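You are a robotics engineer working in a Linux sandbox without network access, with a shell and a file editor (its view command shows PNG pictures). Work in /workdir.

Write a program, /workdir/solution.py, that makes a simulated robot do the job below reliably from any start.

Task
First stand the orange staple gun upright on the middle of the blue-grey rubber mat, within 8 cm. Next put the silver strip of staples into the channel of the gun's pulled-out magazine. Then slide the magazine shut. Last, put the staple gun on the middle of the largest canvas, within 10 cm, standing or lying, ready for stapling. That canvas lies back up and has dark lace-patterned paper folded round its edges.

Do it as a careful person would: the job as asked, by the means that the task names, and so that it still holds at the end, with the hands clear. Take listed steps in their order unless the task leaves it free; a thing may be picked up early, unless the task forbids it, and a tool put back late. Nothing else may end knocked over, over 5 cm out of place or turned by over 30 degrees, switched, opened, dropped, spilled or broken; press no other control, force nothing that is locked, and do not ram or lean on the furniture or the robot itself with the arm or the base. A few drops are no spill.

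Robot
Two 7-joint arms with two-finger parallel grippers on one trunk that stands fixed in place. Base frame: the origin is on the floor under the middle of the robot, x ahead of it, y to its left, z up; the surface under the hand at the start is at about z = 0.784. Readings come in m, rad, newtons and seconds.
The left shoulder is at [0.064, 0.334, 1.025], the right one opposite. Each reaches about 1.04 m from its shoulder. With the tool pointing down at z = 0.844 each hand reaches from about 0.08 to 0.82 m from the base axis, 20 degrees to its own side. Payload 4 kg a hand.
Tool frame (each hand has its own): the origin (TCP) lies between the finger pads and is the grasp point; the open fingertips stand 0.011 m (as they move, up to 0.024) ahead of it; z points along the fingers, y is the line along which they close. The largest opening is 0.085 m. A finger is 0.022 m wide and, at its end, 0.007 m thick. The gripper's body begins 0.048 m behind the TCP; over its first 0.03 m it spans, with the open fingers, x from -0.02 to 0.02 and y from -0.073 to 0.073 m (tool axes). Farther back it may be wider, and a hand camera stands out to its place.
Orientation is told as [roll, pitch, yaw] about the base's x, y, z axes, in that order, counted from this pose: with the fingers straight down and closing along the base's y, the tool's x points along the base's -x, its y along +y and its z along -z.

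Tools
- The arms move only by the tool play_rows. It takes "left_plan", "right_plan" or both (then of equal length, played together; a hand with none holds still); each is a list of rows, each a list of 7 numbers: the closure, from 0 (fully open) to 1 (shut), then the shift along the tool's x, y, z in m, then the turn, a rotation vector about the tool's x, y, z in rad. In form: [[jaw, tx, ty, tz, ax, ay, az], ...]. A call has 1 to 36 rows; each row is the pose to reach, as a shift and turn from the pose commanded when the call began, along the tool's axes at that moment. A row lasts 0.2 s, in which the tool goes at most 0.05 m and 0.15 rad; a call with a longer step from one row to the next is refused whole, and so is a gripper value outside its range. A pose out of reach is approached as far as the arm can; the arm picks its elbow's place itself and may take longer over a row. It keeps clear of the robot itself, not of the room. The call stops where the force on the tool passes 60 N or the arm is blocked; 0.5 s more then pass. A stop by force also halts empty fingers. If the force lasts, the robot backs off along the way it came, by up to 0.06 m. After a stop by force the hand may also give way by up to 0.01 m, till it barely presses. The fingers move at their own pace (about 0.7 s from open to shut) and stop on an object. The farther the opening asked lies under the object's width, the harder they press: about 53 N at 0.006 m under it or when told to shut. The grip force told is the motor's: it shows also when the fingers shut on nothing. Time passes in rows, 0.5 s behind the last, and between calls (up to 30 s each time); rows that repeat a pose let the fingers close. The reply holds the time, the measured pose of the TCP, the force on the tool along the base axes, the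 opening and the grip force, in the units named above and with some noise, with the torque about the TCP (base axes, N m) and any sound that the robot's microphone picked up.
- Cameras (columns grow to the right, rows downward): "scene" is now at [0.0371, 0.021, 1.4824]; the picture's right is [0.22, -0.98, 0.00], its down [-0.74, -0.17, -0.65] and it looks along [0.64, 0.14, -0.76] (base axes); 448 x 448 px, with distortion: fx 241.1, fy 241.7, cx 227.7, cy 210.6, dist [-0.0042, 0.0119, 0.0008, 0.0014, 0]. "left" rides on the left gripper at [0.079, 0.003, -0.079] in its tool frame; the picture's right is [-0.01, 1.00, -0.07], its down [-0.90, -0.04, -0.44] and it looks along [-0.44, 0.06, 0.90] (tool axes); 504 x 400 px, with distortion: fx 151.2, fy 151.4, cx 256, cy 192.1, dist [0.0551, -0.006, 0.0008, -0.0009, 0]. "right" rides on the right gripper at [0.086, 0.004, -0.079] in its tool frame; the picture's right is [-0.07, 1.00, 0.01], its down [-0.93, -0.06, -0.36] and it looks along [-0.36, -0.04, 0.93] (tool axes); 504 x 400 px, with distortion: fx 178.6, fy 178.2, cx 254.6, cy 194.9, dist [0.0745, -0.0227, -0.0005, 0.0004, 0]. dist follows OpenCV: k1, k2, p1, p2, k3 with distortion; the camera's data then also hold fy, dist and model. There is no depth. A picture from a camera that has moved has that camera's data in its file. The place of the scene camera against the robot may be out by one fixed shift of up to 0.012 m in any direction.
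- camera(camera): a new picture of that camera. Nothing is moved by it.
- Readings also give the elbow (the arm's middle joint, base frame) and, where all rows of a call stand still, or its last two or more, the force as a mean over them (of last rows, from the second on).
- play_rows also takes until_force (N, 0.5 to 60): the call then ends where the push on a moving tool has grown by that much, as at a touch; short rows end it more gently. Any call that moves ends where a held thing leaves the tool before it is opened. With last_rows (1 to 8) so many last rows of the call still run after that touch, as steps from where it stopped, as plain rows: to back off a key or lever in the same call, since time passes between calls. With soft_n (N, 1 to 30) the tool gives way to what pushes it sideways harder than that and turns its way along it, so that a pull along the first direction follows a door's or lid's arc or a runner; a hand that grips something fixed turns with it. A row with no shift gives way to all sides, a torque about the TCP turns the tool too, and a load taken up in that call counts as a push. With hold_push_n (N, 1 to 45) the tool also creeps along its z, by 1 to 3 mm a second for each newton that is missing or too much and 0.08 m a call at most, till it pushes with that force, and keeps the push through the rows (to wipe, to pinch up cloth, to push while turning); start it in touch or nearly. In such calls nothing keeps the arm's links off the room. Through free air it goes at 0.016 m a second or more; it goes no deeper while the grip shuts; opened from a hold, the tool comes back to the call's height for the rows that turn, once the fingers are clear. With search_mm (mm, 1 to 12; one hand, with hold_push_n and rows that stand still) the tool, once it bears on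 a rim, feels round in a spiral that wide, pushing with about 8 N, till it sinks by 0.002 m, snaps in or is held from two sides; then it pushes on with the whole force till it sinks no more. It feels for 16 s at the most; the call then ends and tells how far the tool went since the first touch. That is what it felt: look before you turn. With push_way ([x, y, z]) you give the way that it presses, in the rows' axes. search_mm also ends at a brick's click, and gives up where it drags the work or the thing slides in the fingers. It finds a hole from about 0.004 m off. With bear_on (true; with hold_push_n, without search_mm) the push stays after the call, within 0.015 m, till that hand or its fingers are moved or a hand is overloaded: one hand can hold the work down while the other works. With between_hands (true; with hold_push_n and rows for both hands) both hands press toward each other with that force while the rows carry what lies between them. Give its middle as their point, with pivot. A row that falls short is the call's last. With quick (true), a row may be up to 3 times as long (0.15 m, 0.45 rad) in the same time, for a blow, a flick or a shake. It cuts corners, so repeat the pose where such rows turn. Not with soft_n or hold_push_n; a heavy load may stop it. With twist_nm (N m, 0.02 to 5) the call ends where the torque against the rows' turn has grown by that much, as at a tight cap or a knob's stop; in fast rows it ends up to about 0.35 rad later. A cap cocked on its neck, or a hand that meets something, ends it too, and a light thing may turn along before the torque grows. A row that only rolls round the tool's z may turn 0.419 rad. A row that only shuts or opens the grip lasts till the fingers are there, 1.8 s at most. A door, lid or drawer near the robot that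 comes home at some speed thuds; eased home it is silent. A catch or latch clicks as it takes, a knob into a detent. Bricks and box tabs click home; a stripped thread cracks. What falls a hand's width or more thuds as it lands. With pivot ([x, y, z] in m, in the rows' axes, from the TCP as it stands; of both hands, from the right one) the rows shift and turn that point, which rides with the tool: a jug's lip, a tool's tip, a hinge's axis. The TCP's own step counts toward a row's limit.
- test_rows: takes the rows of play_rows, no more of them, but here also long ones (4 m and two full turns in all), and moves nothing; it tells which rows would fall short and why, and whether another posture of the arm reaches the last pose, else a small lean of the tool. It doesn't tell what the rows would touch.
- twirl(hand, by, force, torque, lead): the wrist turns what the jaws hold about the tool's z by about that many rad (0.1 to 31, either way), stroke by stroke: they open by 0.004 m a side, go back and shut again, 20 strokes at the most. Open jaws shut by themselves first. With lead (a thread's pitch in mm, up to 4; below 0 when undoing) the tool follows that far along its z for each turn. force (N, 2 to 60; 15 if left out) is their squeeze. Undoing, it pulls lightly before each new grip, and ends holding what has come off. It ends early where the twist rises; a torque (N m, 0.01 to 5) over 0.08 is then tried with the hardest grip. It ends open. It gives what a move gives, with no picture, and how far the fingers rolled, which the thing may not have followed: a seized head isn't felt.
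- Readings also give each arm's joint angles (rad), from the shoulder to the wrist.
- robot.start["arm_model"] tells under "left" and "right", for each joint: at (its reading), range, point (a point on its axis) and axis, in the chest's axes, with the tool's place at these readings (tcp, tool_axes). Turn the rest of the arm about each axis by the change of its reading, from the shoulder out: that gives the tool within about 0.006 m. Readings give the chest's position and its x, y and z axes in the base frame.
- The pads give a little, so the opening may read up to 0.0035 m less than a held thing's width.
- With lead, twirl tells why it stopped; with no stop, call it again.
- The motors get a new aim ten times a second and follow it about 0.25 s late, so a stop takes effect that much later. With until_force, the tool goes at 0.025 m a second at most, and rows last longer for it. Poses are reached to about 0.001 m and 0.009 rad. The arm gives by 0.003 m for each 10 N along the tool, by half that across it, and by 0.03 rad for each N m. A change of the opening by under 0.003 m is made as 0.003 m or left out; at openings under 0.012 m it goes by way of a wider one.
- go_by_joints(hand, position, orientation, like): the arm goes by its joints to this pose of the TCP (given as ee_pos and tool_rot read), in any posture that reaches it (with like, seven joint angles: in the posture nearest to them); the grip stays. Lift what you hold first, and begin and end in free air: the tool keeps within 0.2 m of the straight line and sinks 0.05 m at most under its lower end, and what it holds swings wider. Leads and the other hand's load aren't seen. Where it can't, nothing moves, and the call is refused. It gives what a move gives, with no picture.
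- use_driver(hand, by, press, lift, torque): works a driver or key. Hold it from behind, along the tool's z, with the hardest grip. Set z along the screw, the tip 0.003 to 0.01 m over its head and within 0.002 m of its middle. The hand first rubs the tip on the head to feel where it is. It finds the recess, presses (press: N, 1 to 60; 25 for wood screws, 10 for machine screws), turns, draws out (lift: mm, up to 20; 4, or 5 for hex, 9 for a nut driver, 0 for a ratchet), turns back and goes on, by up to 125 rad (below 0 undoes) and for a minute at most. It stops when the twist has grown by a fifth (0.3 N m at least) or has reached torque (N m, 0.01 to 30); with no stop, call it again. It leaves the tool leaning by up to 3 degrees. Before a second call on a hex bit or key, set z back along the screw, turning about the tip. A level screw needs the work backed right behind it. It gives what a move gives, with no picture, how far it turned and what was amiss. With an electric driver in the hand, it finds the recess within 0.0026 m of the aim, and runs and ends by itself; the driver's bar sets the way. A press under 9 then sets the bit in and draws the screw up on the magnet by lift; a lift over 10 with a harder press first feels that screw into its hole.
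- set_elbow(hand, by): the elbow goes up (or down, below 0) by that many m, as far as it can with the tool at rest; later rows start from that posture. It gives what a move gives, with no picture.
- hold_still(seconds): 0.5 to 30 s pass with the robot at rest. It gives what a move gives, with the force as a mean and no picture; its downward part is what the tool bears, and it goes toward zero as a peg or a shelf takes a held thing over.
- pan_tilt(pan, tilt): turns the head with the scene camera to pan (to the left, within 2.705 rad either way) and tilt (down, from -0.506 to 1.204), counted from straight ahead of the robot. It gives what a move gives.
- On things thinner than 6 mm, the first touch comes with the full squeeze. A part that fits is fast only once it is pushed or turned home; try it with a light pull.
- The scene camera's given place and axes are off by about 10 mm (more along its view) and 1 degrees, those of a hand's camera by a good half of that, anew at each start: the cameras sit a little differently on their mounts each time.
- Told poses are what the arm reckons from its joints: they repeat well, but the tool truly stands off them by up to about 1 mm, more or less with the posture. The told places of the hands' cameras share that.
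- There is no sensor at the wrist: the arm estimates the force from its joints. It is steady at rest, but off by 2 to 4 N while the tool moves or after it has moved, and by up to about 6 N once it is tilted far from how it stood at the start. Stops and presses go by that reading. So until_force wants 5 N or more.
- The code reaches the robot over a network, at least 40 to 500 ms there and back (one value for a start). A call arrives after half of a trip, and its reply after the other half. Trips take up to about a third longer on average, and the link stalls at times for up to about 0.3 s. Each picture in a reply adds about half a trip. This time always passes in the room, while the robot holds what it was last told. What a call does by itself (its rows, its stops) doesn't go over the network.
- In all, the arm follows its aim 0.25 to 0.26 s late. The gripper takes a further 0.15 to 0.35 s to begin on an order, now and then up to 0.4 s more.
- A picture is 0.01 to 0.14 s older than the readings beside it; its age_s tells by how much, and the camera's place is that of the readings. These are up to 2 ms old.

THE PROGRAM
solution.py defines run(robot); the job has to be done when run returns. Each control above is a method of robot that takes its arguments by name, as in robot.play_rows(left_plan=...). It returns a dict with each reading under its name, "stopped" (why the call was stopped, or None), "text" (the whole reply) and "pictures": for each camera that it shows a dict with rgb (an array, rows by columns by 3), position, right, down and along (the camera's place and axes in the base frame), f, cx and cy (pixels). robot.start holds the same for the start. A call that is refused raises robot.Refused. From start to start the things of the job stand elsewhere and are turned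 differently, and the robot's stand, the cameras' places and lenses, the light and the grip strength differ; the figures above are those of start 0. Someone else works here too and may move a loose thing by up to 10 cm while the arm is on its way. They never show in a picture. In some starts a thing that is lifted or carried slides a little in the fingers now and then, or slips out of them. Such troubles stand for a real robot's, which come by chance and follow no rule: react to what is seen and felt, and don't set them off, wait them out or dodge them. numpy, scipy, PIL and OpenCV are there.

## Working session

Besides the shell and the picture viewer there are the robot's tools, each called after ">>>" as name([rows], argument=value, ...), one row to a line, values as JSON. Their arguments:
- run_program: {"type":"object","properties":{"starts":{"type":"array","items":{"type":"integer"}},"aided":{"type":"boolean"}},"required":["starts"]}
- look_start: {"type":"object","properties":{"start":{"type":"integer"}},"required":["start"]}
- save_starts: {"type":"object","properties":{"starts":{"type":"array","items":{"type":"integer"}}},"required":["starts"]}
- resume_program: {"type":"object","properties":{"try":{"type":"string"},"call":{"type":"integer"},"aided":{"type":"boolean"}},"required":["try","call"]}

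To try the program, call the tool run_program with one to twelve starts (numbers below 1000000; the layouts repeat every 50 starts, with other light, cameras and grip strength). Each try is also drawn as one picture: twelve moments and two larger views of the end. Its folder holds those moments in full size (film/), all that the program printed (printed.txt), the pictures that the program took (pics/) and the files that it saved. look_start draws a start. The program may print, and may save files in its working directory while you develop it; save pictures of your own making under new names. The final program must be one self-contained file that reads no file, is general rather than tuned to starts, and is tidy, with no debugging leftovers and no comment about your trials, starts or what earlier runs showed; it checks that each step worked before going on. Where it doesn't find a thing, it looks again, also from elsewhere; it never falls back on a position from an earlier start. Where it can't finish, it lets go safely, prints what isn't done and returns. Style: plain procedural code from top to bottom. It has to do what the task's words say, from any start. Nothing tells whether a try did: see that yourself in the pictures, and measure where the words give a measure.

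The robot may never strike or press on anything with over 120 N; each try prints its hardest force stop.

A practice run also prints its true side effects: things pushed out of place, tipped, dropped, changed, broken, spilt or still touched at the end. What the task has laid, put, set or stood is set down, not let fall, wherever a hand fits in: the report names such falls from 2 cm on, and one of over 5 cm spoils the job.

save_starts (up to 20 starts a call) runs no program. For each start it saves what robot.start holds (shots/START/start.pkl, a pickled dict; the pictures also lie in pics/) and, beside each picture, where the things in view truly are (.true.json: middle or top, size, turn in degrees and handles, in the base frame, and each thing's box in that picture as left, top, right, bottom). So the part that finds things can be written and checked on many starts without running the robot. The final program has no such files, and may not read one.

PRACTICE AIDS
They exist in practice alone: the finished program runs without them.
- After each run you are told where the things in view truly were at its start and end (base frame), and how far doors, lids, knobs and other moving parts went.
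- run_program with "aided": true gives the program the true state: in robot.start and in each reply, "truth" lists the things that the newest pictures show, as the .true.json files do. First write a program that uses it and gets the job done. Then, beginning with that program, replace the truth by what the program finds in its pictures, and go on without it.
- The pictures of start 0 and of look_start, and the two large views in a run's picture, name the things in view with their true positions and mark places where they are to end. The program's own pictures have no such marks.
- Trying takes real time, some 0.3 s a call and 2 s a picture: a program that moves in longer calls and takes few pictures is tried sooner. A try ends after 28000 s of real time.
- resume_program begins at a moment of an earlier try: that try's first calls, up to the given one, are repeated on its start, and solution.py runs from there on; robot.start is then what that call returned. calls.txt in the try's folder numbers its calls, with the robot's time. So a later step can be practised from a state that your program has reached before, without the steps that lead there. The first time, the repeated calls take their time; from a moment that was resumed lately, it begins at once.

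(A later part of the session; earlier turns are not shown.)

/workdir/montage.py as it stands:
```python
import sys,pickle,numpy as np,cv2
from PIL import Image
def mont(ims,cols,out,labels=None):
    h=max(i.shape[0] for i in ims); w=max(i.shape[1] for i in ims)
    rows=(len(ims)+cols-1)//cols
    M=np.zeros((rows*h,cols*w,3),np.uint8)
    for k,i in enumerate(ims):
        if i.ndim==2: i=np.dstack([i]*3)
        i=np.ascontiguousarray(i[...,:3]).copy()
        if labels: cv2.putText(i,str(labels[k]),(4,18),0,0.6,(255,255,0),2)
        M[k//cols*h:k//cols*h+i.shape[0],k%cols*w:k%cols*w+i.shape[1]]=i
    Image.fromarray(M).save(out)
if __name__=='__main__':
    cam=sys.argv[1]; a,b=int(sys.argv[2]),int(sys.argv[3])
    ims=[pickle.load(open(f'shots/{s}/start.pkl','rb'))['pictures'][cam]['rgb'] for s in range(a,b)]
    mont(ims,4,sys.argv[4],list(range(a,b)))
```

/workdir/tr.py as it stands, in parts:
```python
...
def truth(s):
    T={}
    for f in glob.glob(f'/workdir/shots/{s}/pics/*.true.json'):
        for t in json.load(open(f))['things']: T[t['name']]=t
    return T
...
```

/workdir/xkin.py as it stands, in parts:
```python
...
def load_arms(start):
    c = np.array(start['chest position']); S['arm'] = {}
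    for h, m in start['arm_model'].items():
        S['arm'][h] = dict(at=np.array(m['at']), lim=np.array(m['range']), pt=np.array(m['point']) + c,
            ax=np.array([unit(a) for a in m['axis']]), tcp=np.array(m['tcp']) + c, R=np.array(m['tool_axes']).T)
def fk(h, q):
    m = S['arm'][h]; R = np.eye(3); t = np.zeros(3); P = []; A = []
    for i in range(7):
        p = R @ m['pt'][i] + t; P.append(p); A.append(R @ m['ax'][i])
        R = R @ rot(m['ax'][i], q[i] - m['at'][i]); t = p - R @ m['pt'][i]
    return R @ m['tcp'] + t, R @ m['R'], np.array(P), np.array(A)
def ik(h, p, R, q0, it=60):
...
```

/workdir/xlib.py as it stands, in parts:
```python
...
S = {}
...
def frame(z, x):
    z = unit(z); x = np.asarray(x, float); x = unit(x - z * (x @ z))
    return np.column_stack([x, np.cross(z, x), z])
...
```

```bash
cd /workdir && cat t1.py vis0.py tr.py mk.py && ls runs runs/009_start6 && cat shots/3/pics/*scene.true.json | head -80
```

```text
exec(open('xlib.py').read()); exec(open('xkin.py').read())
load_arms(pickle.load(open('shots/1/start.pkl','rb')))
Z=np.array([0,0,1.]); U=np.array([0,1.,0])
a=np.radians(25); Rs=frame([1,0,0],-(np.cos(a)*U-np.sin(a)*Z))
a=np.radians(22); Rh=frame(np.cos(a)*U-np.sin(a)*Z,Z)
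pts=np.array([[0,y,z] for y in(-.04,.04) for z in (0.02,)]+[[0,y,-0.06] for y in(-.075,.075)]+[[0.1,y,-0.08] for y in(-.05,.05)]+[[x,y,z] for x in(-.04,.04) for y in (-.04,.04) for z in(-.15,-.23,-.31)])
for m in [(0.39,-0.09),(0.39,-0.01),(0.39,0.17),(0.46,0.19),(0.45,-0.03),(0.53,-0.12),(0.51,0.1)]:
    o=np.array([*m,0.789])
    qa=ik('right',o+[-0.063,0.008+max(0,-0.03-m[1]),0.25],Rs,[1.525,0.8,-0.194,2.204,-1.639,-1.724,-1.124])
    qm=ik('right',np.array([0.45,-0.34,1.05]),frame(-Z,[0,1,0]),[-0.3,0.7,-1.0,1.5,0.6,1.4,0])
    g=o-0.068*U+0.065*Z
    qb=ik('right',g-0.1*Rh[:,2]+0.06*Z,Rh,[-0.59,1.4,-1.4,1.805,0.956,0.668,0.827])
    print(m,qa,qm,qb)
    for A,B in ((qa,qm),(qm,qb)):
        c=[];zz=[];dev=[]
        pa,pb=fk('right',A)[0],fk('right',B)[0]
        for t in np.linspace(0,1,41):
            p,R,P,_=fk('right',A+(B-A)*t); X=p+pts@R.T-o
            d=np.maximum(np.maximum(np.array([-.014,-.095,0])-X,X-np.array([.014,.1,.15])),0); c.append(np.linalg.norm(d,axis=1).min()); zz.append(X[:,2].min()); dev.append(np.linalg.norm(p-pa-(pb-pa)*t))
        print('   clear %.3f at %d  z %.3f dev %.2f'%(min(c),np.argmin(c),min(zz),max(dev)),P[3])
import numpy as np,cv2,pickle
def project(pic,P):
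    R=np.array([pic['right'],pic['down'],pic['along']]); q=(np.asarray(P)-pic['position'])@R.T
    z=np.maximum(q[...,2],1e-3); x=q[...,0]/z; y=q[...,1]/z
    k1,k2,p1,p2,k3=pic['dist']; r2=np.minimum(x*x+y*y,4.0); k=1+k1*r2+k2*r2**2+k3*r2**3
    xd=x*k+2*p1*x*y+p2*(r2+2*x*x); yd=y*k+p1*(r2+2*y*y)+2*p2*x*y
    return np.stack([pic['f']*xd+pic['cx'],pic['fy']*yd+pic['cy']],-1)
def ortho(pic,o,a,b,ra,rb,res):
    A,B=np.meshgrid(np.arange(ra[0],ra[1],res),np.arange(rb[0],rb[1],res))
    uv=project(pic,o+A[...,None]*a+B[...,None]*b).astype(np.float32)
    return cv2.remap(pic['rgb'],uv[...,0],uv[...,1],cv2.INTER_CUBIC)
def grid(im,ra,rb,res,st=0.01,flip=True):
    im=np.ascontiguousarray(im[::-1]) if flip else im.copy(); H=im.shape[0]; o=im.copy()
    for u in np.arange(np.ceil(ra[0]/st),ra[1]/st):
        x=int(round((u*st-ra[0])/res)); cv2.line(o,(x,0),(x,H),(0,255,0),1)
    for v in np.arange(np.ceil(rb[0]/st),rb[1]/st):
        y=int(round((v*st-rb[0])/res)); y=H-1-y if flip else y; cv2.line(o,(0,y),(im.shape[1],y),(0,255,0),1)
    im=cv2.addWeighted(im,0.75,o,0.25,0)
    for u in np.arange(np.ceil(ra[0]/st),ra[1]/st):
        x=int(round((u*st-ra[0])/res)); cv2.putText(im,'%d'%round(u*st*1000),(x-10,12),0,0.38,(255,255,0),1)
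    for v in np.arange(np.ceil(rb[0]/st),rb[1]/st):
        y=int(round((v*st-rb[0])/res)); y=H-1-y if flip else y; cv2.putText(im,'%d'%round(v*st*1000),(0,y+4),0,0.38,(255,255,0),1)
    return im
import json,glob
def truth(s):
    T={}
    for f in glob.glob(f'/workdir/shots/{s}/pics/*.true.json'):
        for t in json.load(open(f))['things']: T[t['name']]=t
    return T
if __name__=='__main__':
  import numpy as np
  for s in range(40):
    T=truth(s)
    g=T['staple gun'];m=T['staple magazine'];l=T['staple gun lever'];st=T['strip of staples'];c=T['large canvas'];r=T['silicone iron rest']
    print(s,'G',g['centre'],g['size'],g['tilt'],'mag',round(np.degrees(np.arctan2(m['axis'][1],m['axis'][0]))),m['now'],'lev',l['axis'][2],'| S',st['centre'],st['size'][1],st['yaw'],st['tilt'],'| M',r['centre'][:2],r['yaw'],'| C',c['centre'][:2],c['yaw'],c['size'][0])
import sys,glob,pickle,numpy as np,cv2
from montage import mont
out,cols,sc=sys.argv[1],int(sys.argv[2]),float(sys.argv[3]); a=sys.argv[4:]; box=None
if ',' in a[0]: box=list(map(int,a.pop(0).split(',')))
ims=[]
for f in a:
    r=pickle.load(open(f,'rb')); im=(list(r['pictures'].values())[0] if 'pictures' in r else r)['rgb']
    if box: im=im[box[1]:box[3],box[0]:box[2]]
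    ims.append(cv2.resize(im,None,fx=sc,fy=sc,interpolation=cv2.INTER_CUBIC if sc>=1 else cv2.INTER_AREA))
mont(ims,cols,out,[f.replace('runs/','').replace('start','')[:-4] for f in a])
runs:
003_start0
004_start0
005_start0
006_start0
007_start0
008_start0
009_start1
009_start2
009_start3
009_start4
009_start5
009_start6

runs/009_start6:
calls.txt
film
film.png
pics
printed.txt
s01_scene.pkl
s02_L.pkl
s03_L.pkl
s04_L.pkl
s05_L.pkl
s06_L.pkl
s07_C.pkl
s08_R.pkl
s09_R.pkl
s10_R.pkl
s11_R.pkl
s12_pregrasp.pkl
s13_held.pkl
s14_stood.pkl
s15_scene.pkl
s16_strip1.pkl
s17_strip2.pkl
s18_lost.pkl
s19_scene.pkl
solution.py
start.pkl
{"time_s": 0.0, "things": [{"name": "staple gun", "centre": [0.504, -0.235, 0.803], "size": [0.028, 0.19, 0.118], "yaw": 163.0, "tilt": 94, "foot_top_z": [0.782, 0.823], "box": [248, 233, 297, 262]}, {"name": "iron rest", "top": [0.414, -0.015, 0.791], "size": [0.14, 0.3], "yaw": -6.0}, {"name": "strip of staples", "centre": [0.32, 0.171, 0.79], "size": [0.011, 0.06, 0.008], "yaw": -49.0, "tilt": 0, "foot_top_z": [0.786, 0.794], "box": [160, 290, 174, 305]}, {"name": "staple channel", "top": [0.441, -0.092, 0.81], "size": [0.014, 0.088], "yaw": 163.0}, {"name": "staple magazine", "centre": [0.445, -0.075, 0.81], "handles": [[0.447, -0.04, 0.81]], "moves": "slides", "axis": [-0.05, 1.0, 0.02], "now": 0.095, "shut_open": [0.0, 0.095], "box": [222, 256, 251, 263]}, {"name": "large canvas", "centre": [0.748, -0.145, 0.794], "size": [0.305, 0.305, 0.016], "yaw": 7.0, "tilt": 0, "foot_top_z": [0.786, 0.802], "box": [207, 185, 277, 235]}, {"name": "silicone iron rest", "centre": [0.414, -0.015, 0.789], "size": [0.15, 0.31, 0.006], "yaw": -6.0, "tilt": 0, "foot_top_z": [0.786, 0.792], "box": [174, 253, 261, 290]}, {"name": "staple gun lever", "centre": [0.581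, -0.226, 0.798], "handles": [[0.588, -0.161, 0.799]], "moves": "turns", "axis": [0.07, -0.02, 1.0], "pivot": [0.551, -0.289, 0.798], "now": -0.0, "shut_open": [0.0, 27.0], "box": [242, 229, 279, 236]}, {"name": "small canvas", "centre": [0.669, -0.638, 0.795], "size": [0.203, 0.203, 0.016], "yaw": -83.0, "tilt": 0, "foot_top_z": [0.787, 0.803], "box": [315, 196, 380, 234]}, {"name": "teal dotted cotton", "centre": [0.67, -0.638, 0.786], "corners": [[0.818, -0.757, 0.786], [0.787, -0.488, 0.787], [0.518, -0.517, 0.786], [0.548, -0.786, 0.786]], "top_z": 0.787, "own_corners": [[0.518, -0.517, 0.786], [0.548, -0.786, 0.786], [0.818, -0.757, 0.786], [0.787, -0.488, 0.787]], "lies_open": 1.0, "box": [305, 195, 390, 242]}, {"name": "black lace paper", "centre": [0.749, -0.143, 0.79], "corners": [[0.919, -0.28, 0.803], [0.881, 0.026, 0.786], [0.603, 0.02, 0.786], [0.615, -0.316, 0.795]], "top_z": 0.808, "own_corners": [[0.633, -0.313, 0.803], [0.918, -0.268, 0.808], [0.881, 0.026, 0.786], [0.595, -0.01, 0.805]], "lies_open": 0.87, "box": [201, 182, 282, 238]}]}
```

```bash
cd /workdir && cat runs/009_start6/printed.txt | cut -c1-260 | head -70; python3 mk.py v/a.png 3 1 runs/009_start2/s0[1-9]*.pkl runs/009_start2/s1[0-4]*.pkl
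```

```text
byj 7.8 [ 0.0004  0.     -0.0005] [-0.0354  0.0657 -0.0001  1.8806  0.      1.1953  0.0352] [0.094, 0.065, 0.14, 1.883, -0.01, 1.196, 0.051] None [0.0879, 0.333, 1.4451] [2.8, -0.3, 0.6] [0.0, 0.25, 0.09]
byj 15.8 [-0.0002  0.      0.0004] [-0.0312  0.1572  0.0003  1.7743 -0.0002  1.2099  0.0316] [-0.054, 0.159, -0.026, 1.772, 0.003, 1.211, 0.03] None [0.1261, -0.3389, 1.4399] [-0.4, 1.1, 0.0] [-0.15, -0.07, 0.09]
move left t 20.0 [0.4428 0.2151 0.9538] err [0.0007 0.0005 0.0002] 0.002 F [-1.3, 1.7, 0.9] T [-0.34, -0.16, 0.06] open 0.0851 0.1  None [0.175, 0.321, -0.147, 1.794, 0.051, 1.031, 1.056]
move left t 23.1 [0.3592 0.2798 0.9599] err [-0.0009 -0.0002  0.0004] 0.0045 F [-0.3, 0.2, 0.3] T [-0.05, -0.06, -0.02] open 0.0851 0.1  None [0.234, 0.281, 0.138, 1.862, -0.068, 1.262, -0.072]
move left t 25.1 [0.4674 0.2501 0.9179] err [ 0.0002  0.0001 -0.0006] 0.0072 F [-1.3, 2.2, -0.8] T [-0.2, -0.13, 0.05] open 0.0851 0.0  None [0.469, 0.199, 0.216, 2.238, 0.257, 0.298, -0.497]
move left t 28.6 [0.45   0.2003 0.961 ] err [0.     0.0002 0.0015] 0.006 F [-1.7, -1.6, 0.3] T [0.28, -0.18, 0.04] open 0.0851 0.1  None [0.396, 0.311, 0.353, 1.831, -0.428, 1.047, -1.401]
move left t 30.4 [0.4198 0.2795 0.927 ] err [-0.0002  0.0001 -0.0009] 0.0096 F [0.4, 0.9, 1.5] T [-0.28, 0.03, 0.21] open 0.0851 0.1  None [0.805, 0.386, 0.538, 1.915, 0.159, 0.998, -1.962]
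move left t 32.7 [0.3506 0.5001 1.0014] err [0.0006 0.0001 0.0014] 0.0048 F [-0.7, -0.8, -0.9] T [-0.05, -0.16, 0.0] open 0.0851 0.1  None [0.134, 0.131, 0.756, 1.904, -0.098, 1.14, -0.911]
move right t 35.5 [ 0.7495 -0.0821  1.0196] err [ 0.0014 -0.     -0.0011] 0.0044 F [-0.4, 0.1, 1.1] T [-0.1, -0.12, 0.01] open 0.0851 0.0  None [0.33, 0.653, -0.077, 1.194, 0.178, 0.698, -0.218]
move right t 38.4 [ 0.54   -0.3858  0.9431] err [-0.0009 -0.0008 -0.0006] 0.0069 F [0.2, 0.5, 0.9] T [-0.09, 0.04, -0.14] open 0.0851 0.0  None [-0.422, 0.552, -0.475, 1.524, 0.264, 1.129, 1.293]
move right t 41.7 [ 0.4401 -0.3387  0.909 ] err [0.0009 0.0003 0.    ] 0.0064 F [-0.1, 2.0, 0.8] T [-0.21, -0.12, -0.14] open 0.0851 0.2  None [-0.129, 0.15, -0.106, 2.351, 0.049, 0.204, -0.023]
move right t 43.8 [ 0.5371 -0.3381  0.9317] err [-0.0003  0.0009 -0.0002] 0.0068 F [-0.6, 0.8, -0.3] T [-0.09, -0.06, 0.07] open 0.0851 0.1  None [-0.033, 0.689, -0.035, 1.271, 0.028, 1.447, 0.0]
move right t 47.2 [ 0.5352 -0.2571  0.9068] err [ 0.0008 -0.0008  0.0005] 0.0078 F [1.2, -0.1, -1.3] T [0.0, 0.11, 0.06] open 0.0851 0.1  None [0.585, 0.578, 0.421, 1.616, 0.042, 0.998, -1.649]
move right t 50.0 [ 0.6117 -0.3504  0.8554] err [0.0006 0.0005 0.0003] 0.0044 F [0.2, 0.1, 0.9] T [0.04, -0.03, -0.04] open 0.0445 0.1  None [0.054, 0.77, 0.18, 1.349, -0.152, 1.068, -0.956]
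move right t 53.8 [ 0.6089 -0.3505  0.8101] err [-0.0008  0.     -0.0001] 0.0031 F [1.2, 0.8, 1.1] T [-0.02, 0.07, 0.09] open 0.0445 0.1  None [0.052, 0.826, 0.175, 1.403, -0.164, 0.956, -0.948]
grip right 0.0259 23.7 [1.3, 0.0, 1.2] None [ 0.6092 -0.3501  0.8106]
  INHAND [-0.0297  0.0848  0.0133] [-0.9089 -0.4171 -0.0023] [ 0.4171 -0.9089  0.001 ] 0.0259
move right t 57.4 [ 0.61   -0.3512  0.8504] err [ 0.0003 -0.0007  0.0002] 0.0081 F [2.0, 2.2, -5.4] T [-0.21, 0.01, 0.18] open 0.0259 24.0  None [0.049, 0.77, 0.178, 1.368, -0.161, 1.044, -0.948]
  INHAND [-0.0291  0.085   0.0143] [-0.9139 -0.4056  0.0173] [ 0.4055 -0.9141 -0.0052] 0.0259
move right t 60.6 [ 0.6093 -0.3505  0.8952] err [-0.0004  0.      0.    ] 0.0055 F [-1.3, 0.4, -4.7] T [-0.02, -0.24, 0.02] open 0.0259 23.7  None [-0.332, 0.503, -0.332, 2.173, -0.262, -0.271, -0.738]
  INHAND [-0.0283  0.0852  0.0143] [-0.9121 -0.4097  0.0114] [ 0.4096 -0.9122 -0.013 ] 0.0259
move right t 64.9 [ 0.5499 -0.1005  0.9195] err [-0.0001 -0.0005  0.0015] 0.006 F [-3.9, 0.4, -3.8] T [-0.01, 0.14, 0.0] open 0.0256 24.2  None [0.873, 1.08, -0.038, 2.314, -0.915, -1.756, -1.318]
  INHAND [-0.0272  0.0876  0.0176] [-0.9235 -0.3806  0.0479] [ 0.3798 -0.9247 -0.026 ] 0.0256
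move right t 67.2 [ 0.519  -0.1154  0.904 ] err [ 0.001  -0.0004  0.    ] 0.0058 F [-2.6, -0.1, -3.6] T [0.05, 0.07, 0.04] open 0.0256 23.7  None [0.976, 1.166, 0.024, 2.391, -0.998, -1.792, -1.492]
  INHAND [-0.0267  0.0874  0.0172] [-0.9256 -0.376   0.0431] [ 0.3753 -0.9266 -0.023 ] 0.0256
move right t 71.1 [ 0.518  -0.1151  0.8836] err [ 0.     -0.0001  0.0146] 0.0066 F [-2.2, -0.6, -0.5] T [0.09, 0.35, 0.17] open 0.0256 23.6 stopped in row 9 (right hand): the force on the tool changed by as muc None [1.028, 1.229, 0.082, 2.363, -1.021, -1.752,
  INHAND [-0.0262  0.0872  0.0172] [-0.926  -0.375   0.0441] [ 0.3744 -0.927  -0.023 ] 0.0256
grip right 0.0445 0.1 [-2.4, -0.9, 3.2] None [ 0.5178 -0.1151  0.8838]
move right t 75.0 [ 0.4673 -0.1154  0.8839] err [-0.0005 -0.0003  0.0001] 0.0039 F [-3.4, -0.2, 0.8] T [0.14, -0.1, -0.03] open 0.0445 0.1  None [1.178, 1.269, 0.047, 2.435, -1.197, -1.751, -1.672]
    gun [0.535, -0.128, 0.849] 0 U [0.04, 1.0, 0.0] W [-1.0, 0.04, 0.0] mag 0.0946 []
move right t 76.9 [ 0.4683 -0.115   0.9846] err [0.0005 0.0001 0.0008] 0.0058 F [-3.8, -0.6, 0.7] T [0.0, -0.06, 0.13] open 0.0445 0.0  None [0.852, 0.956, -0.38, 2.531, -1.161, -1.976, -1.283]
move right t 78.9 [ 0.4696 -0.1147  0.984 ] err [-0.0874  0.2131 -0.0055] 2.8047 F [-4.5, 0.4, 2.3] T [0.03, 0.14, 0.1] open 0.0445 0.1  None [0.791, 0.986, -0.461, 2.525, -1.15, -2.046, -1.243]
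    gun [0.535, -0.128, 0.849] 0 U [0.04, 1.0, 0.0] W [-1.0, 0.04, 0.0] mag 0.0946 []
move left t 81.9 [0.3528 0.2696 0.8878] err [0.0001 0.0004 0.0008] 0.0032 F [-0.1, 1.8, 0.4] T [-0.39, -0.19, -0.07] open 0.0275 0.1  None [0.602, 0.234, 0.483, 2.217, -0.164, 0.726, -1.824]
move left t 83.2 [0.3434 0.3087 0.8322] err [0.0004 0.0007 0.0002] 0.0047 F [-0.9, -0.2, 0.1] T [-0.12, -0.2, -0.09] open 0.0275 0.0  None [0.407, 0.354, 0.424, 2.337, -0.305, 0.503, -1.553]
move left t 88.1 [0.3431 0.3075 0.8071] err [ 0.0001 -0.0005  0.0101] 0.0025 F [1.5, -0.7, 1.7] T [-0.19, 0.15, -0.02] open 0.0272 0.1 stopped in row 15 (left hand): the force on the tool changed by as muc None [0.351, 0.426, 0.358, 2.363, -0.38, 0.403, -1.489
move left t 89.7 [0.3424 0.3075 0.8099] err [-0.0007  0.     -0.0002] 0.0105 F [2.0, 1.4, 0.0] T [-0.21, 0.22, 0.0] open 0.0275 0.1  None [0.356, 0.414, 0.36, 2.37, -0.374, 0.4, -1.485]
grip left 0.0115 23.7 [1.6, 0.8, -0.9] None [0.3425 0.307  0.81  ]
  INHAND strip (array([ 0.0011, -0.0004,  0.023 ]), 0) 0.0115
move left t 92.0 [0.3435 0.3077 0.8471] err [ 0.0004  0.0002 -0.    ] 0.0025 F [-0.5, 0.3, -0.7] T [-0.09, -0.24, 0.09] open 0.0115 24.2  None [0.45, 0.312, 0.466, 2.318, -0.264, 0.56, -1.595]
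  INHAND strip (array([ 0.0004, -0.0004,  0.0231]), 0) 0.0115
move left t 95.4 [0.515  0.1421 0.849 ] err [-0.0288  0.0282 -0.001 ] 0.0484 F [-0.9, -0.1, -0.4] T [-0.14, -0.07, 0.04] open 0.0 18.6 stopped in row 9 (left hand): the held thing left the tool; the comman None [0.625, 0.663, 0.368, 1.628, -0.274, 0.911, -1.73
  INHAND strip (array([ 0.0365, -0.0353,  0.0626]), 0) 0.0
LOST
    gun [0.535, -0.128, 0.849] 0 U [0.04, 1.0, 0.0] W [-1.0, 0.04, 0.0] mag 0.0946 []
                                                                                                                                                                                                                                                                    
```

View /workdir/v/a.png

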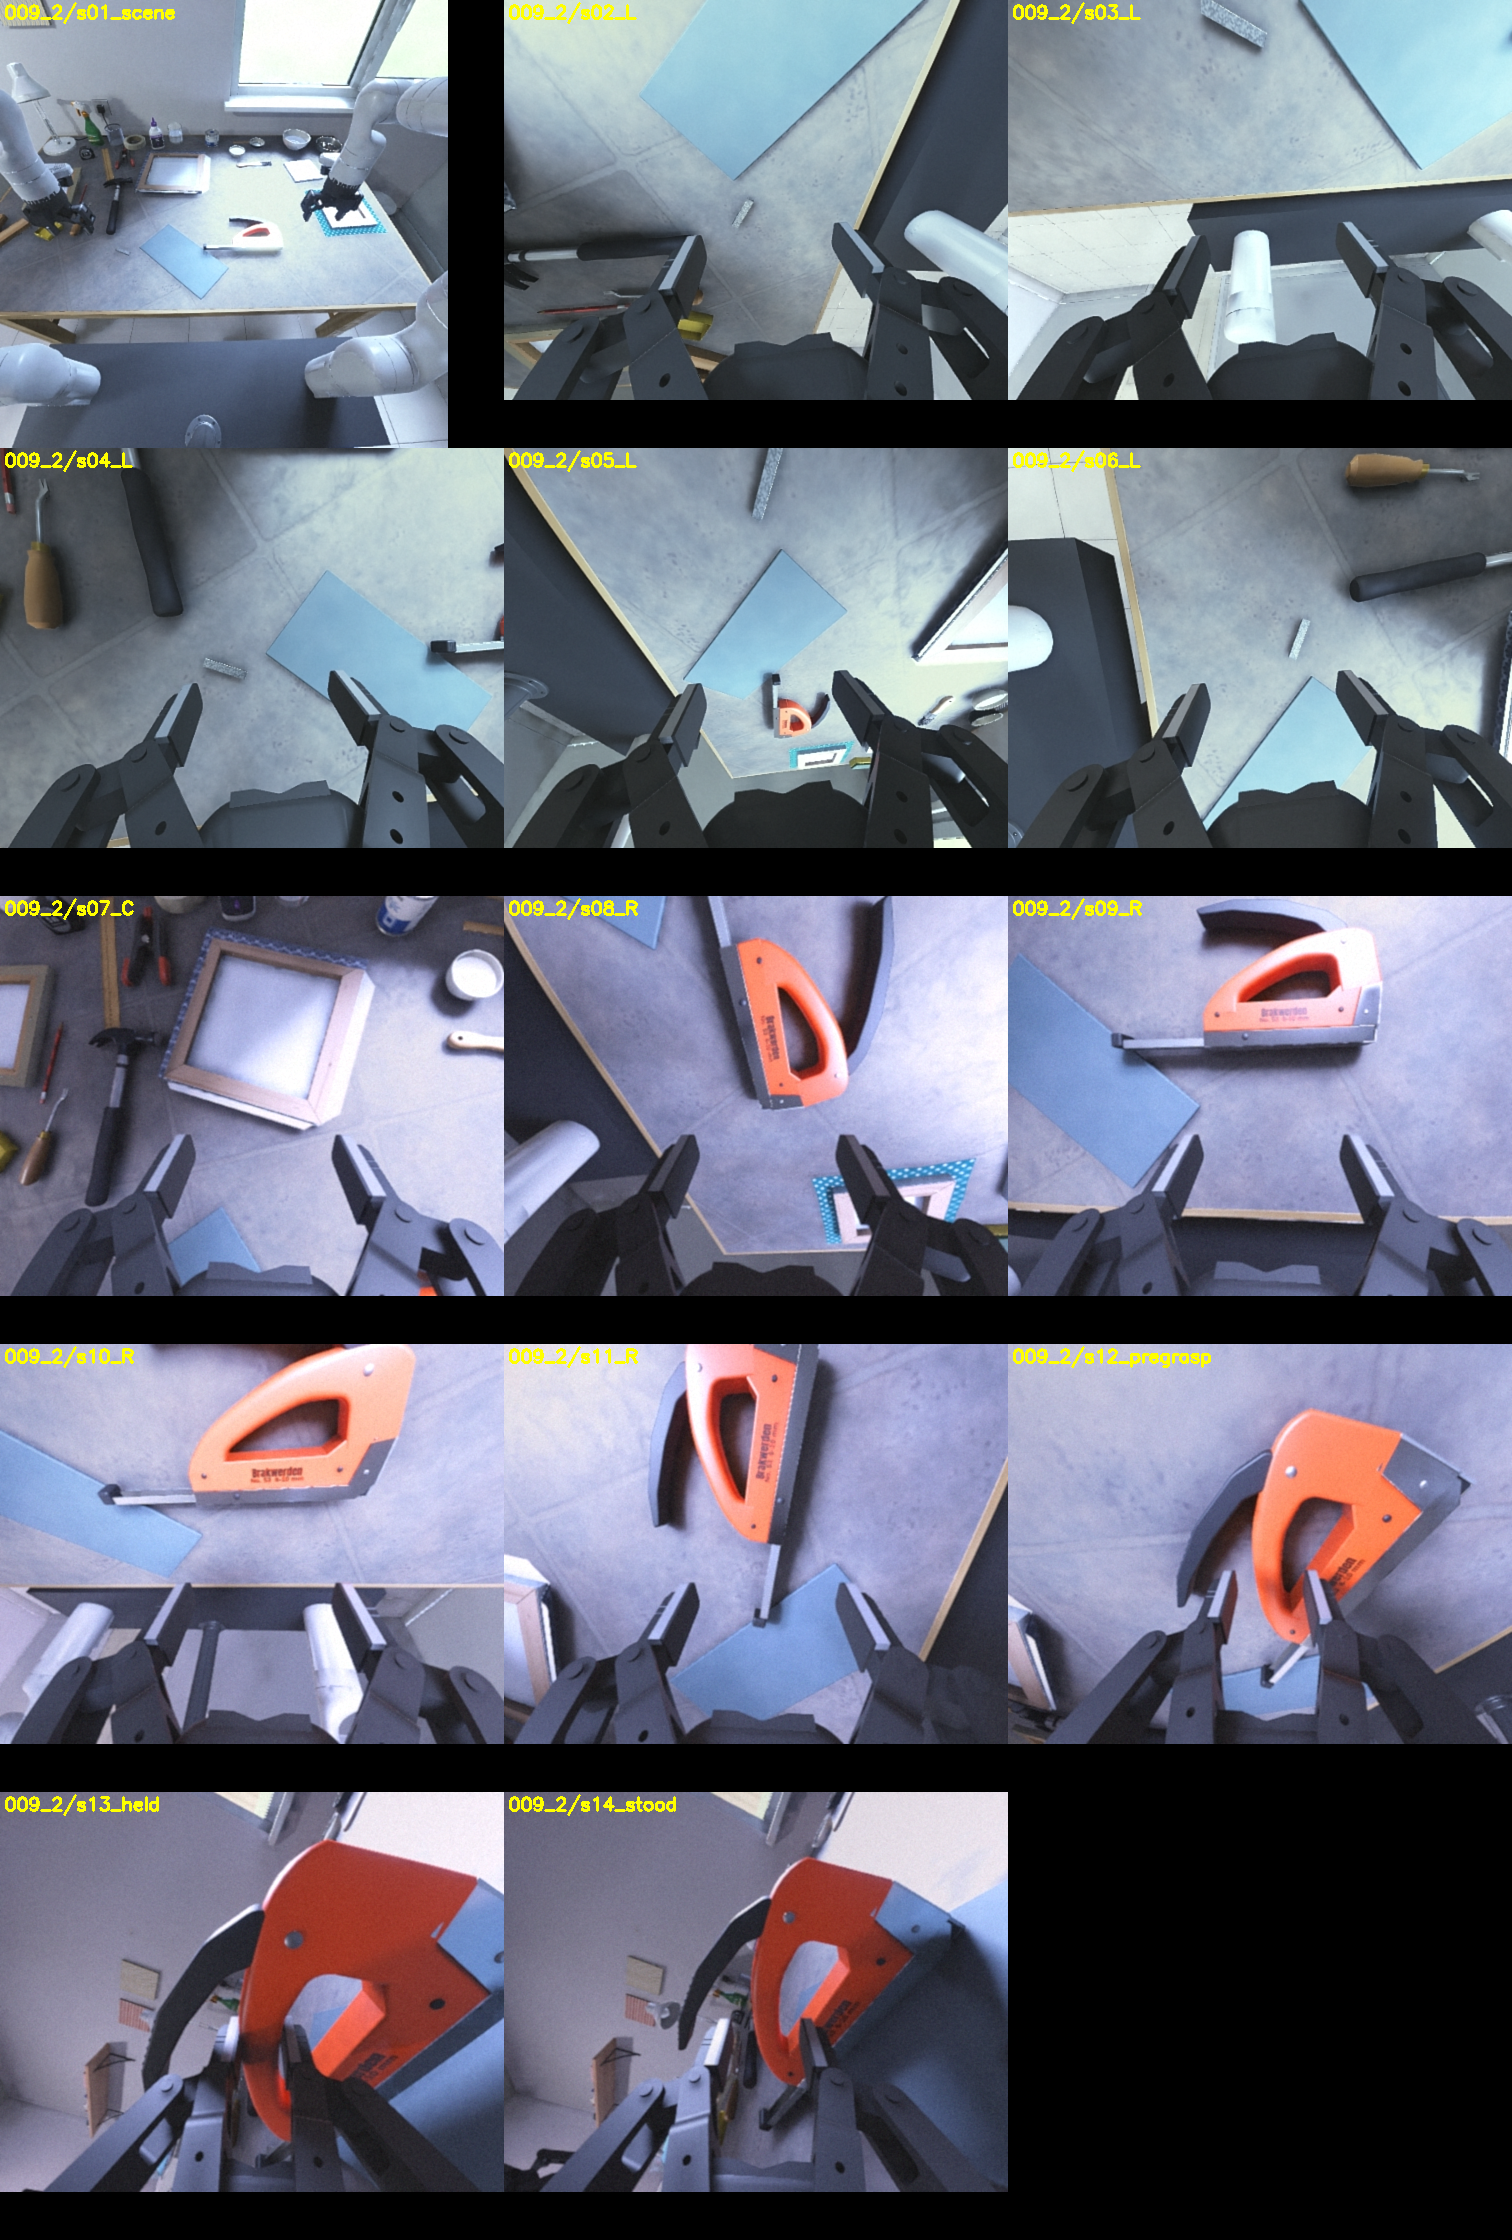

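```bash
cd /workdir && cat > t2.py <<'EOF'
exec(open('xlib.py').read()); exec(open('xkin.py').read())
load_arms(pickle.load(open('shots/1/start.pkl','rb')))
print(S['arm']['right']['lim'])
U=np.array([0,1.,0])
a=np.radians(25); Rs=frame([1,0,0],-(np.cos(a)*U-np.sin(a)*Z)) if 0 else None
Z=np.array([0,0,1.]); Rs=frame([1,0,0],-(np.cos(a)*U-np.sin(a)*Z))
a=np.radians(22); Rh=frame(np.cos(a)*U-np.sin(a)*Z,Z)
pts=np.array([[0,y,z] for y in(-.04,.04) for z in (0.02,)]+[[0,y,-0.06] for y in(-.075,.075)]+[[0.1,y,-0.08] for y in(-.05,.05)]+[[x,y,z] for x in(-.04,.04) for y in (-.04,.04) for z in(-.15,-.23,-.31)])
for m in [(0.39,-0.09),(0.39,0.17),(0.46,0.19),(0.53,-0.12),(0.51,0.1)]:
    o=np.array([*m,0.789])
    qa=ik('right',o+[-0.063,0.008+max(0,-0.03-m[1]),0.27],Rs,[1.525,0.8,-0.194,2.204,-1.639,-1.724,-1.124])
    qa2=ik('right',np.array([0.7,-0.15,1.08]),Rs,[0.5,0.9,0,2.2,-0.5,-1.6,-1.2])
    qm=ik('right',np.array([0.55,-0.36,1.05]),frame(-Z,[1,0,0]),[0,0.4,0,1.6,0,1.2,0])
    qn=ik('right',np.array([0.45,-0.36,1.05]),frame(-Z,[0,1,0]),[-0.3,0.7,-1.0,1.5,0.6,1.4,0])
    g=o-0.068*U+0.065*Z
    qb=ik('right',g-0.1*Rh[:,2]+0.06*Z,Rh,[-0.59,1.4,-1.4,1.805,0.956,0.668,0.827])
    print(m,qa,qa2,qm,qb)
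    for A,B in ((qa,qa2),(qa2,qm),(qa2,qn),(qm,qb),(qn,qb)):
        c=[];zz=[];dev=[]
        pa,pb=fk('right',A)[0],fk('right',B)[0]
        for t in np.linspace(0,1,41):
            p,R,P,_=fk('right',A+(B-A)*t); X=p+pts@R.T-o
            d=np.maximum(np.maximum(np.array([-.014,-.095,0])-X,X-np.array([.014,.1,.15])),0); c.append(np.linalg.norm(d,axis=1).min()); zz.append(p[2]-min(pa[2],pb[2])); dev.append(np.linalg.norm(p-pa-(pb-pa)*t))
        print('   clear %.3f at %d  sink %.3f dev %.2f'%(min(c),np.argmin(c),min(zz),max(dev)),P[3])
EOF
python3 t2.py
```

```text
[[-3.0543  3.0543]
 [-2.1991  2.1991]
 [-3.0543  3.0543]
 [ 0.0349  2.5307]
 [-3.0543  3.0543]
 [-2.042   2.042 ]
 [-3.0543  3.0543]]
(0.39, -0.09) [ 1.5321  0.642  -0.2315  2.3049 -1.6889 -1.7348 -0.9466] [ 0.509   0.6243  0.0203  2.0912 -0.5339 -1.1923 -0.9328] [-0.0541  0.4416  0.0172  1.275  -0.0074  1.4253  0.0708] [-1.3088  1.6297 -1.7363  2.0227  0.5741  1.0115  1.0772]
   clear 0.046 at 12  sink -0.006 dev 0.07 [ 0.2774 -0.2146  1.3661]
   clear 0.088 at 0  sink -0.067 dev 0.16 [ 0.2393 -0.3448  1.4051]
   clear 0.083 at 33  sink -0.097 dev 0.22 [ 0.1795 -0.5186  1.3815]
   clear 0.038 at 35  sink -0.140 dev 0.20 [ 0.1565 -0.7391  1.0063]
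   clear 0.054 at 40  sink -0.022 dev 0.06 [ 0.1565 -0.7391  1.0063]
(0.39, 0.17) [ 1.5391  0.8554 -0.1846  1.624  -1.5554 -1.7356 -0.4687] [ 0.509   0.6243  0.0203  2.0912 -0.5339 -1.1923 -0.9328] [-0.0541  0.4416  0.0172  1.275  -0.0074  1.4253  0.0708] [-0.6478  1.2867 -1.4248  2.2039  0.9447  0.115   0.4951]
   clear 0.070 at 7  sink 0.000 dev 0.09 [ 0.2774 -0.2146  1.3661]
   clear 0.224 at 0  sink -0.067 dev 0.16 [ 0.2393 -0.3448  1.4051]
   clear 0.196 at 22  sink -0.097 dev 0.22 [ 0.1795 -0.5186  1.3815]
   clear 0.054 at 40  sink -0.177 dev 0.23 [ 0.3741 -0.581   1.1488]
   clear 0.054 at 40  sink -0.039 dev 0.11 [ 0.3741 -0.581   1.1488]
(0.46, 0.19) [ 1.4272  0.8806 -0.1511  1.5507 -1.4589 -1.6273 -0.4124] [ 0.509   0.6243  0.0203  2.0912 -0.5339 -1.1923 -0.9328] [-0.0541  0.4416  0.0172  1.275  -0.0074  1.4253  0.0708] [-0.5762  1.4144 -1.5123  1.9667  0.867   0.3277  0.6291]
   clear 0.073 at 7  sink 0.000 dev 0.08 [ 0.2774 -0.2146  1.3661]
   clear 0.242 at 0  sink -0.067 dev 0.16 [ 0.2393 -0.3448  1.4051]
   clear 0.171 at 22  sink -0.097 dev 0.22 [ 0.1795 -0.5186  1.3815]
   clear 0.054 at 40  sink -0.172 dev 0.21 [ 0.4014 -0.5652  1.0966]
   clear 0.054 at 40  sink -0.022 dev 0.09 [ 0.4014 -0.5652  1.0966]
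(0.53, -0.12) [ 1.2069  0.635  -0.0715  2.2704 -1.2633 -1.5391 -0.8952] [ 0.509   0.6243  0.0203  2.0912 -0.5339 -1.1923 -0.9328] [-0.0541  0.4416  0.0172  1.275  -0.0074  1.4253  0.0708] [-1.0651  1.6205 -1.7351  1.5305  0.5392  1.2205  1.2316]
   clear 0.056 at 17  sink -0.000 dev 0.03 [ 0.2774 -0.2146  1.3661]
   clear 0.085 at 4  sink -0.067 dev 0.16 [ 0.2393 -0.3448  1.4051]
   clear 0.016 at 26  sink -0.097 dev 0.22 [ 0.1795 -0.5186  1.3815]
   clear 0.010 at 21  sink -0.112 dev 0.17 [ 0.2525 -0.7038  1.0102]
   clear 0.053 at 37  sink 0.000 dev 0.02 [ 0.2525 -0.7038  1.0102]
(0.51, 0.1) [ 1.3021  0.7622 -0.1345  1.8639 -1.3765 -1.5654 -0.6068] [ 0.509   0.6243  0.0203  2.0912 -0.5339 -1.1923 -0.9328] [-0.0541  0.4416  0.0172  1.275  -0.0074  1.4253  0.0708] [-0.7438  1.5448 -1.6388  1.8156  0.7211  0.6579  0.8918]
   clear 0.068 at 11  sink 0.000 dev 0.05 [ 0.2774 -0.2146  1.3661]
   clear 0.164 at 0  sink -0.067 dev 0.16 [ 0.2393 -0.3448  1.4051]
   clear 0.071 at 23  sink -0.097 dev 0.22 [ 0.1795 -0.5186  1.3815]
   clear 0.051 at 38  sink -0.158 dev 0.20 [ 0.3611 -0.6234  1.0421]
   clear 0.054 at 40  sink -0.011 dev 0.05 [ 0.3611 -0.6234  1.0421]
```

```bash
cd /workdir && rm -f v/a.png; ls runs/009_start4/*.pkl | tr '\n' ' '; python3 mk.py v/a.png 3 1 runs/009_start2/*strip[12].pkl runs/009_start2/*ch[1-4].pkl runs/009_start4/*ch[2-4].pkl; python3 - <<'EOF'
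from tr import truth
import collections
for n in ['staple gun','strip of staples','silicone iron rest','large canvas','small canvas']:
    print(n,collections.Counter(tuple(truth(s).get(n,{}).get('size',())) for s in range(40)))
import cv2; print(cv2.__version__)
EOF
```

```text
runs/009_start4/s01_scene.pkl runs/009_start4/s02_L.pkl runs/009_start4/s03_L.pkl runs/009_start4/s04_L.pkl runs/009_start4/s05_L.pkl runs/009_start4/s06_L.pkl runs/009_start4/s07_C.pkl runs/009_start4/s08_R.pkl runs/009_start4/s09_R.pkl runs/009_start4/s10_R.pkl runs/009_start4/s11_R.pkl runs/009_start4/s12_pregrasp.pkl runs/009_start4/s13_held.pkl runs/009_start4/s14_stood.pkl runs/009_start4/s15_scene.pkl runs/009_start4/s16_strip1.pkl runs/009_start4/s17_strip2.pkl runs/009_start4/s18_ch1.pkl runs/009_start4/s19_ch2.pkl runs/009_start4/s20_ch3.pkl runs/009_start4/s21_ch4.pkl runs/009_start4/s22_nose1.pkl runs/009_start4/s23_nose2.pkl runs/009_start4/s24_lost.pkl runs/009_start4/s25_scene.pkl runs/009_start4/start.pkl staple gun Counter({(0.028, 0.19, 0.118): 40})
strip of staples Counter({(0.011, 0.06, 0.008): 40})
silicone iron rest Counter({(0.15, 0.31, 0.006): 40})
large canvas Counter({(0.305, 0.305, 0.016): 40})
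small canvas Counter({(): 39, (0.203, 0.203, 0.016): 1})
4.12.0
```

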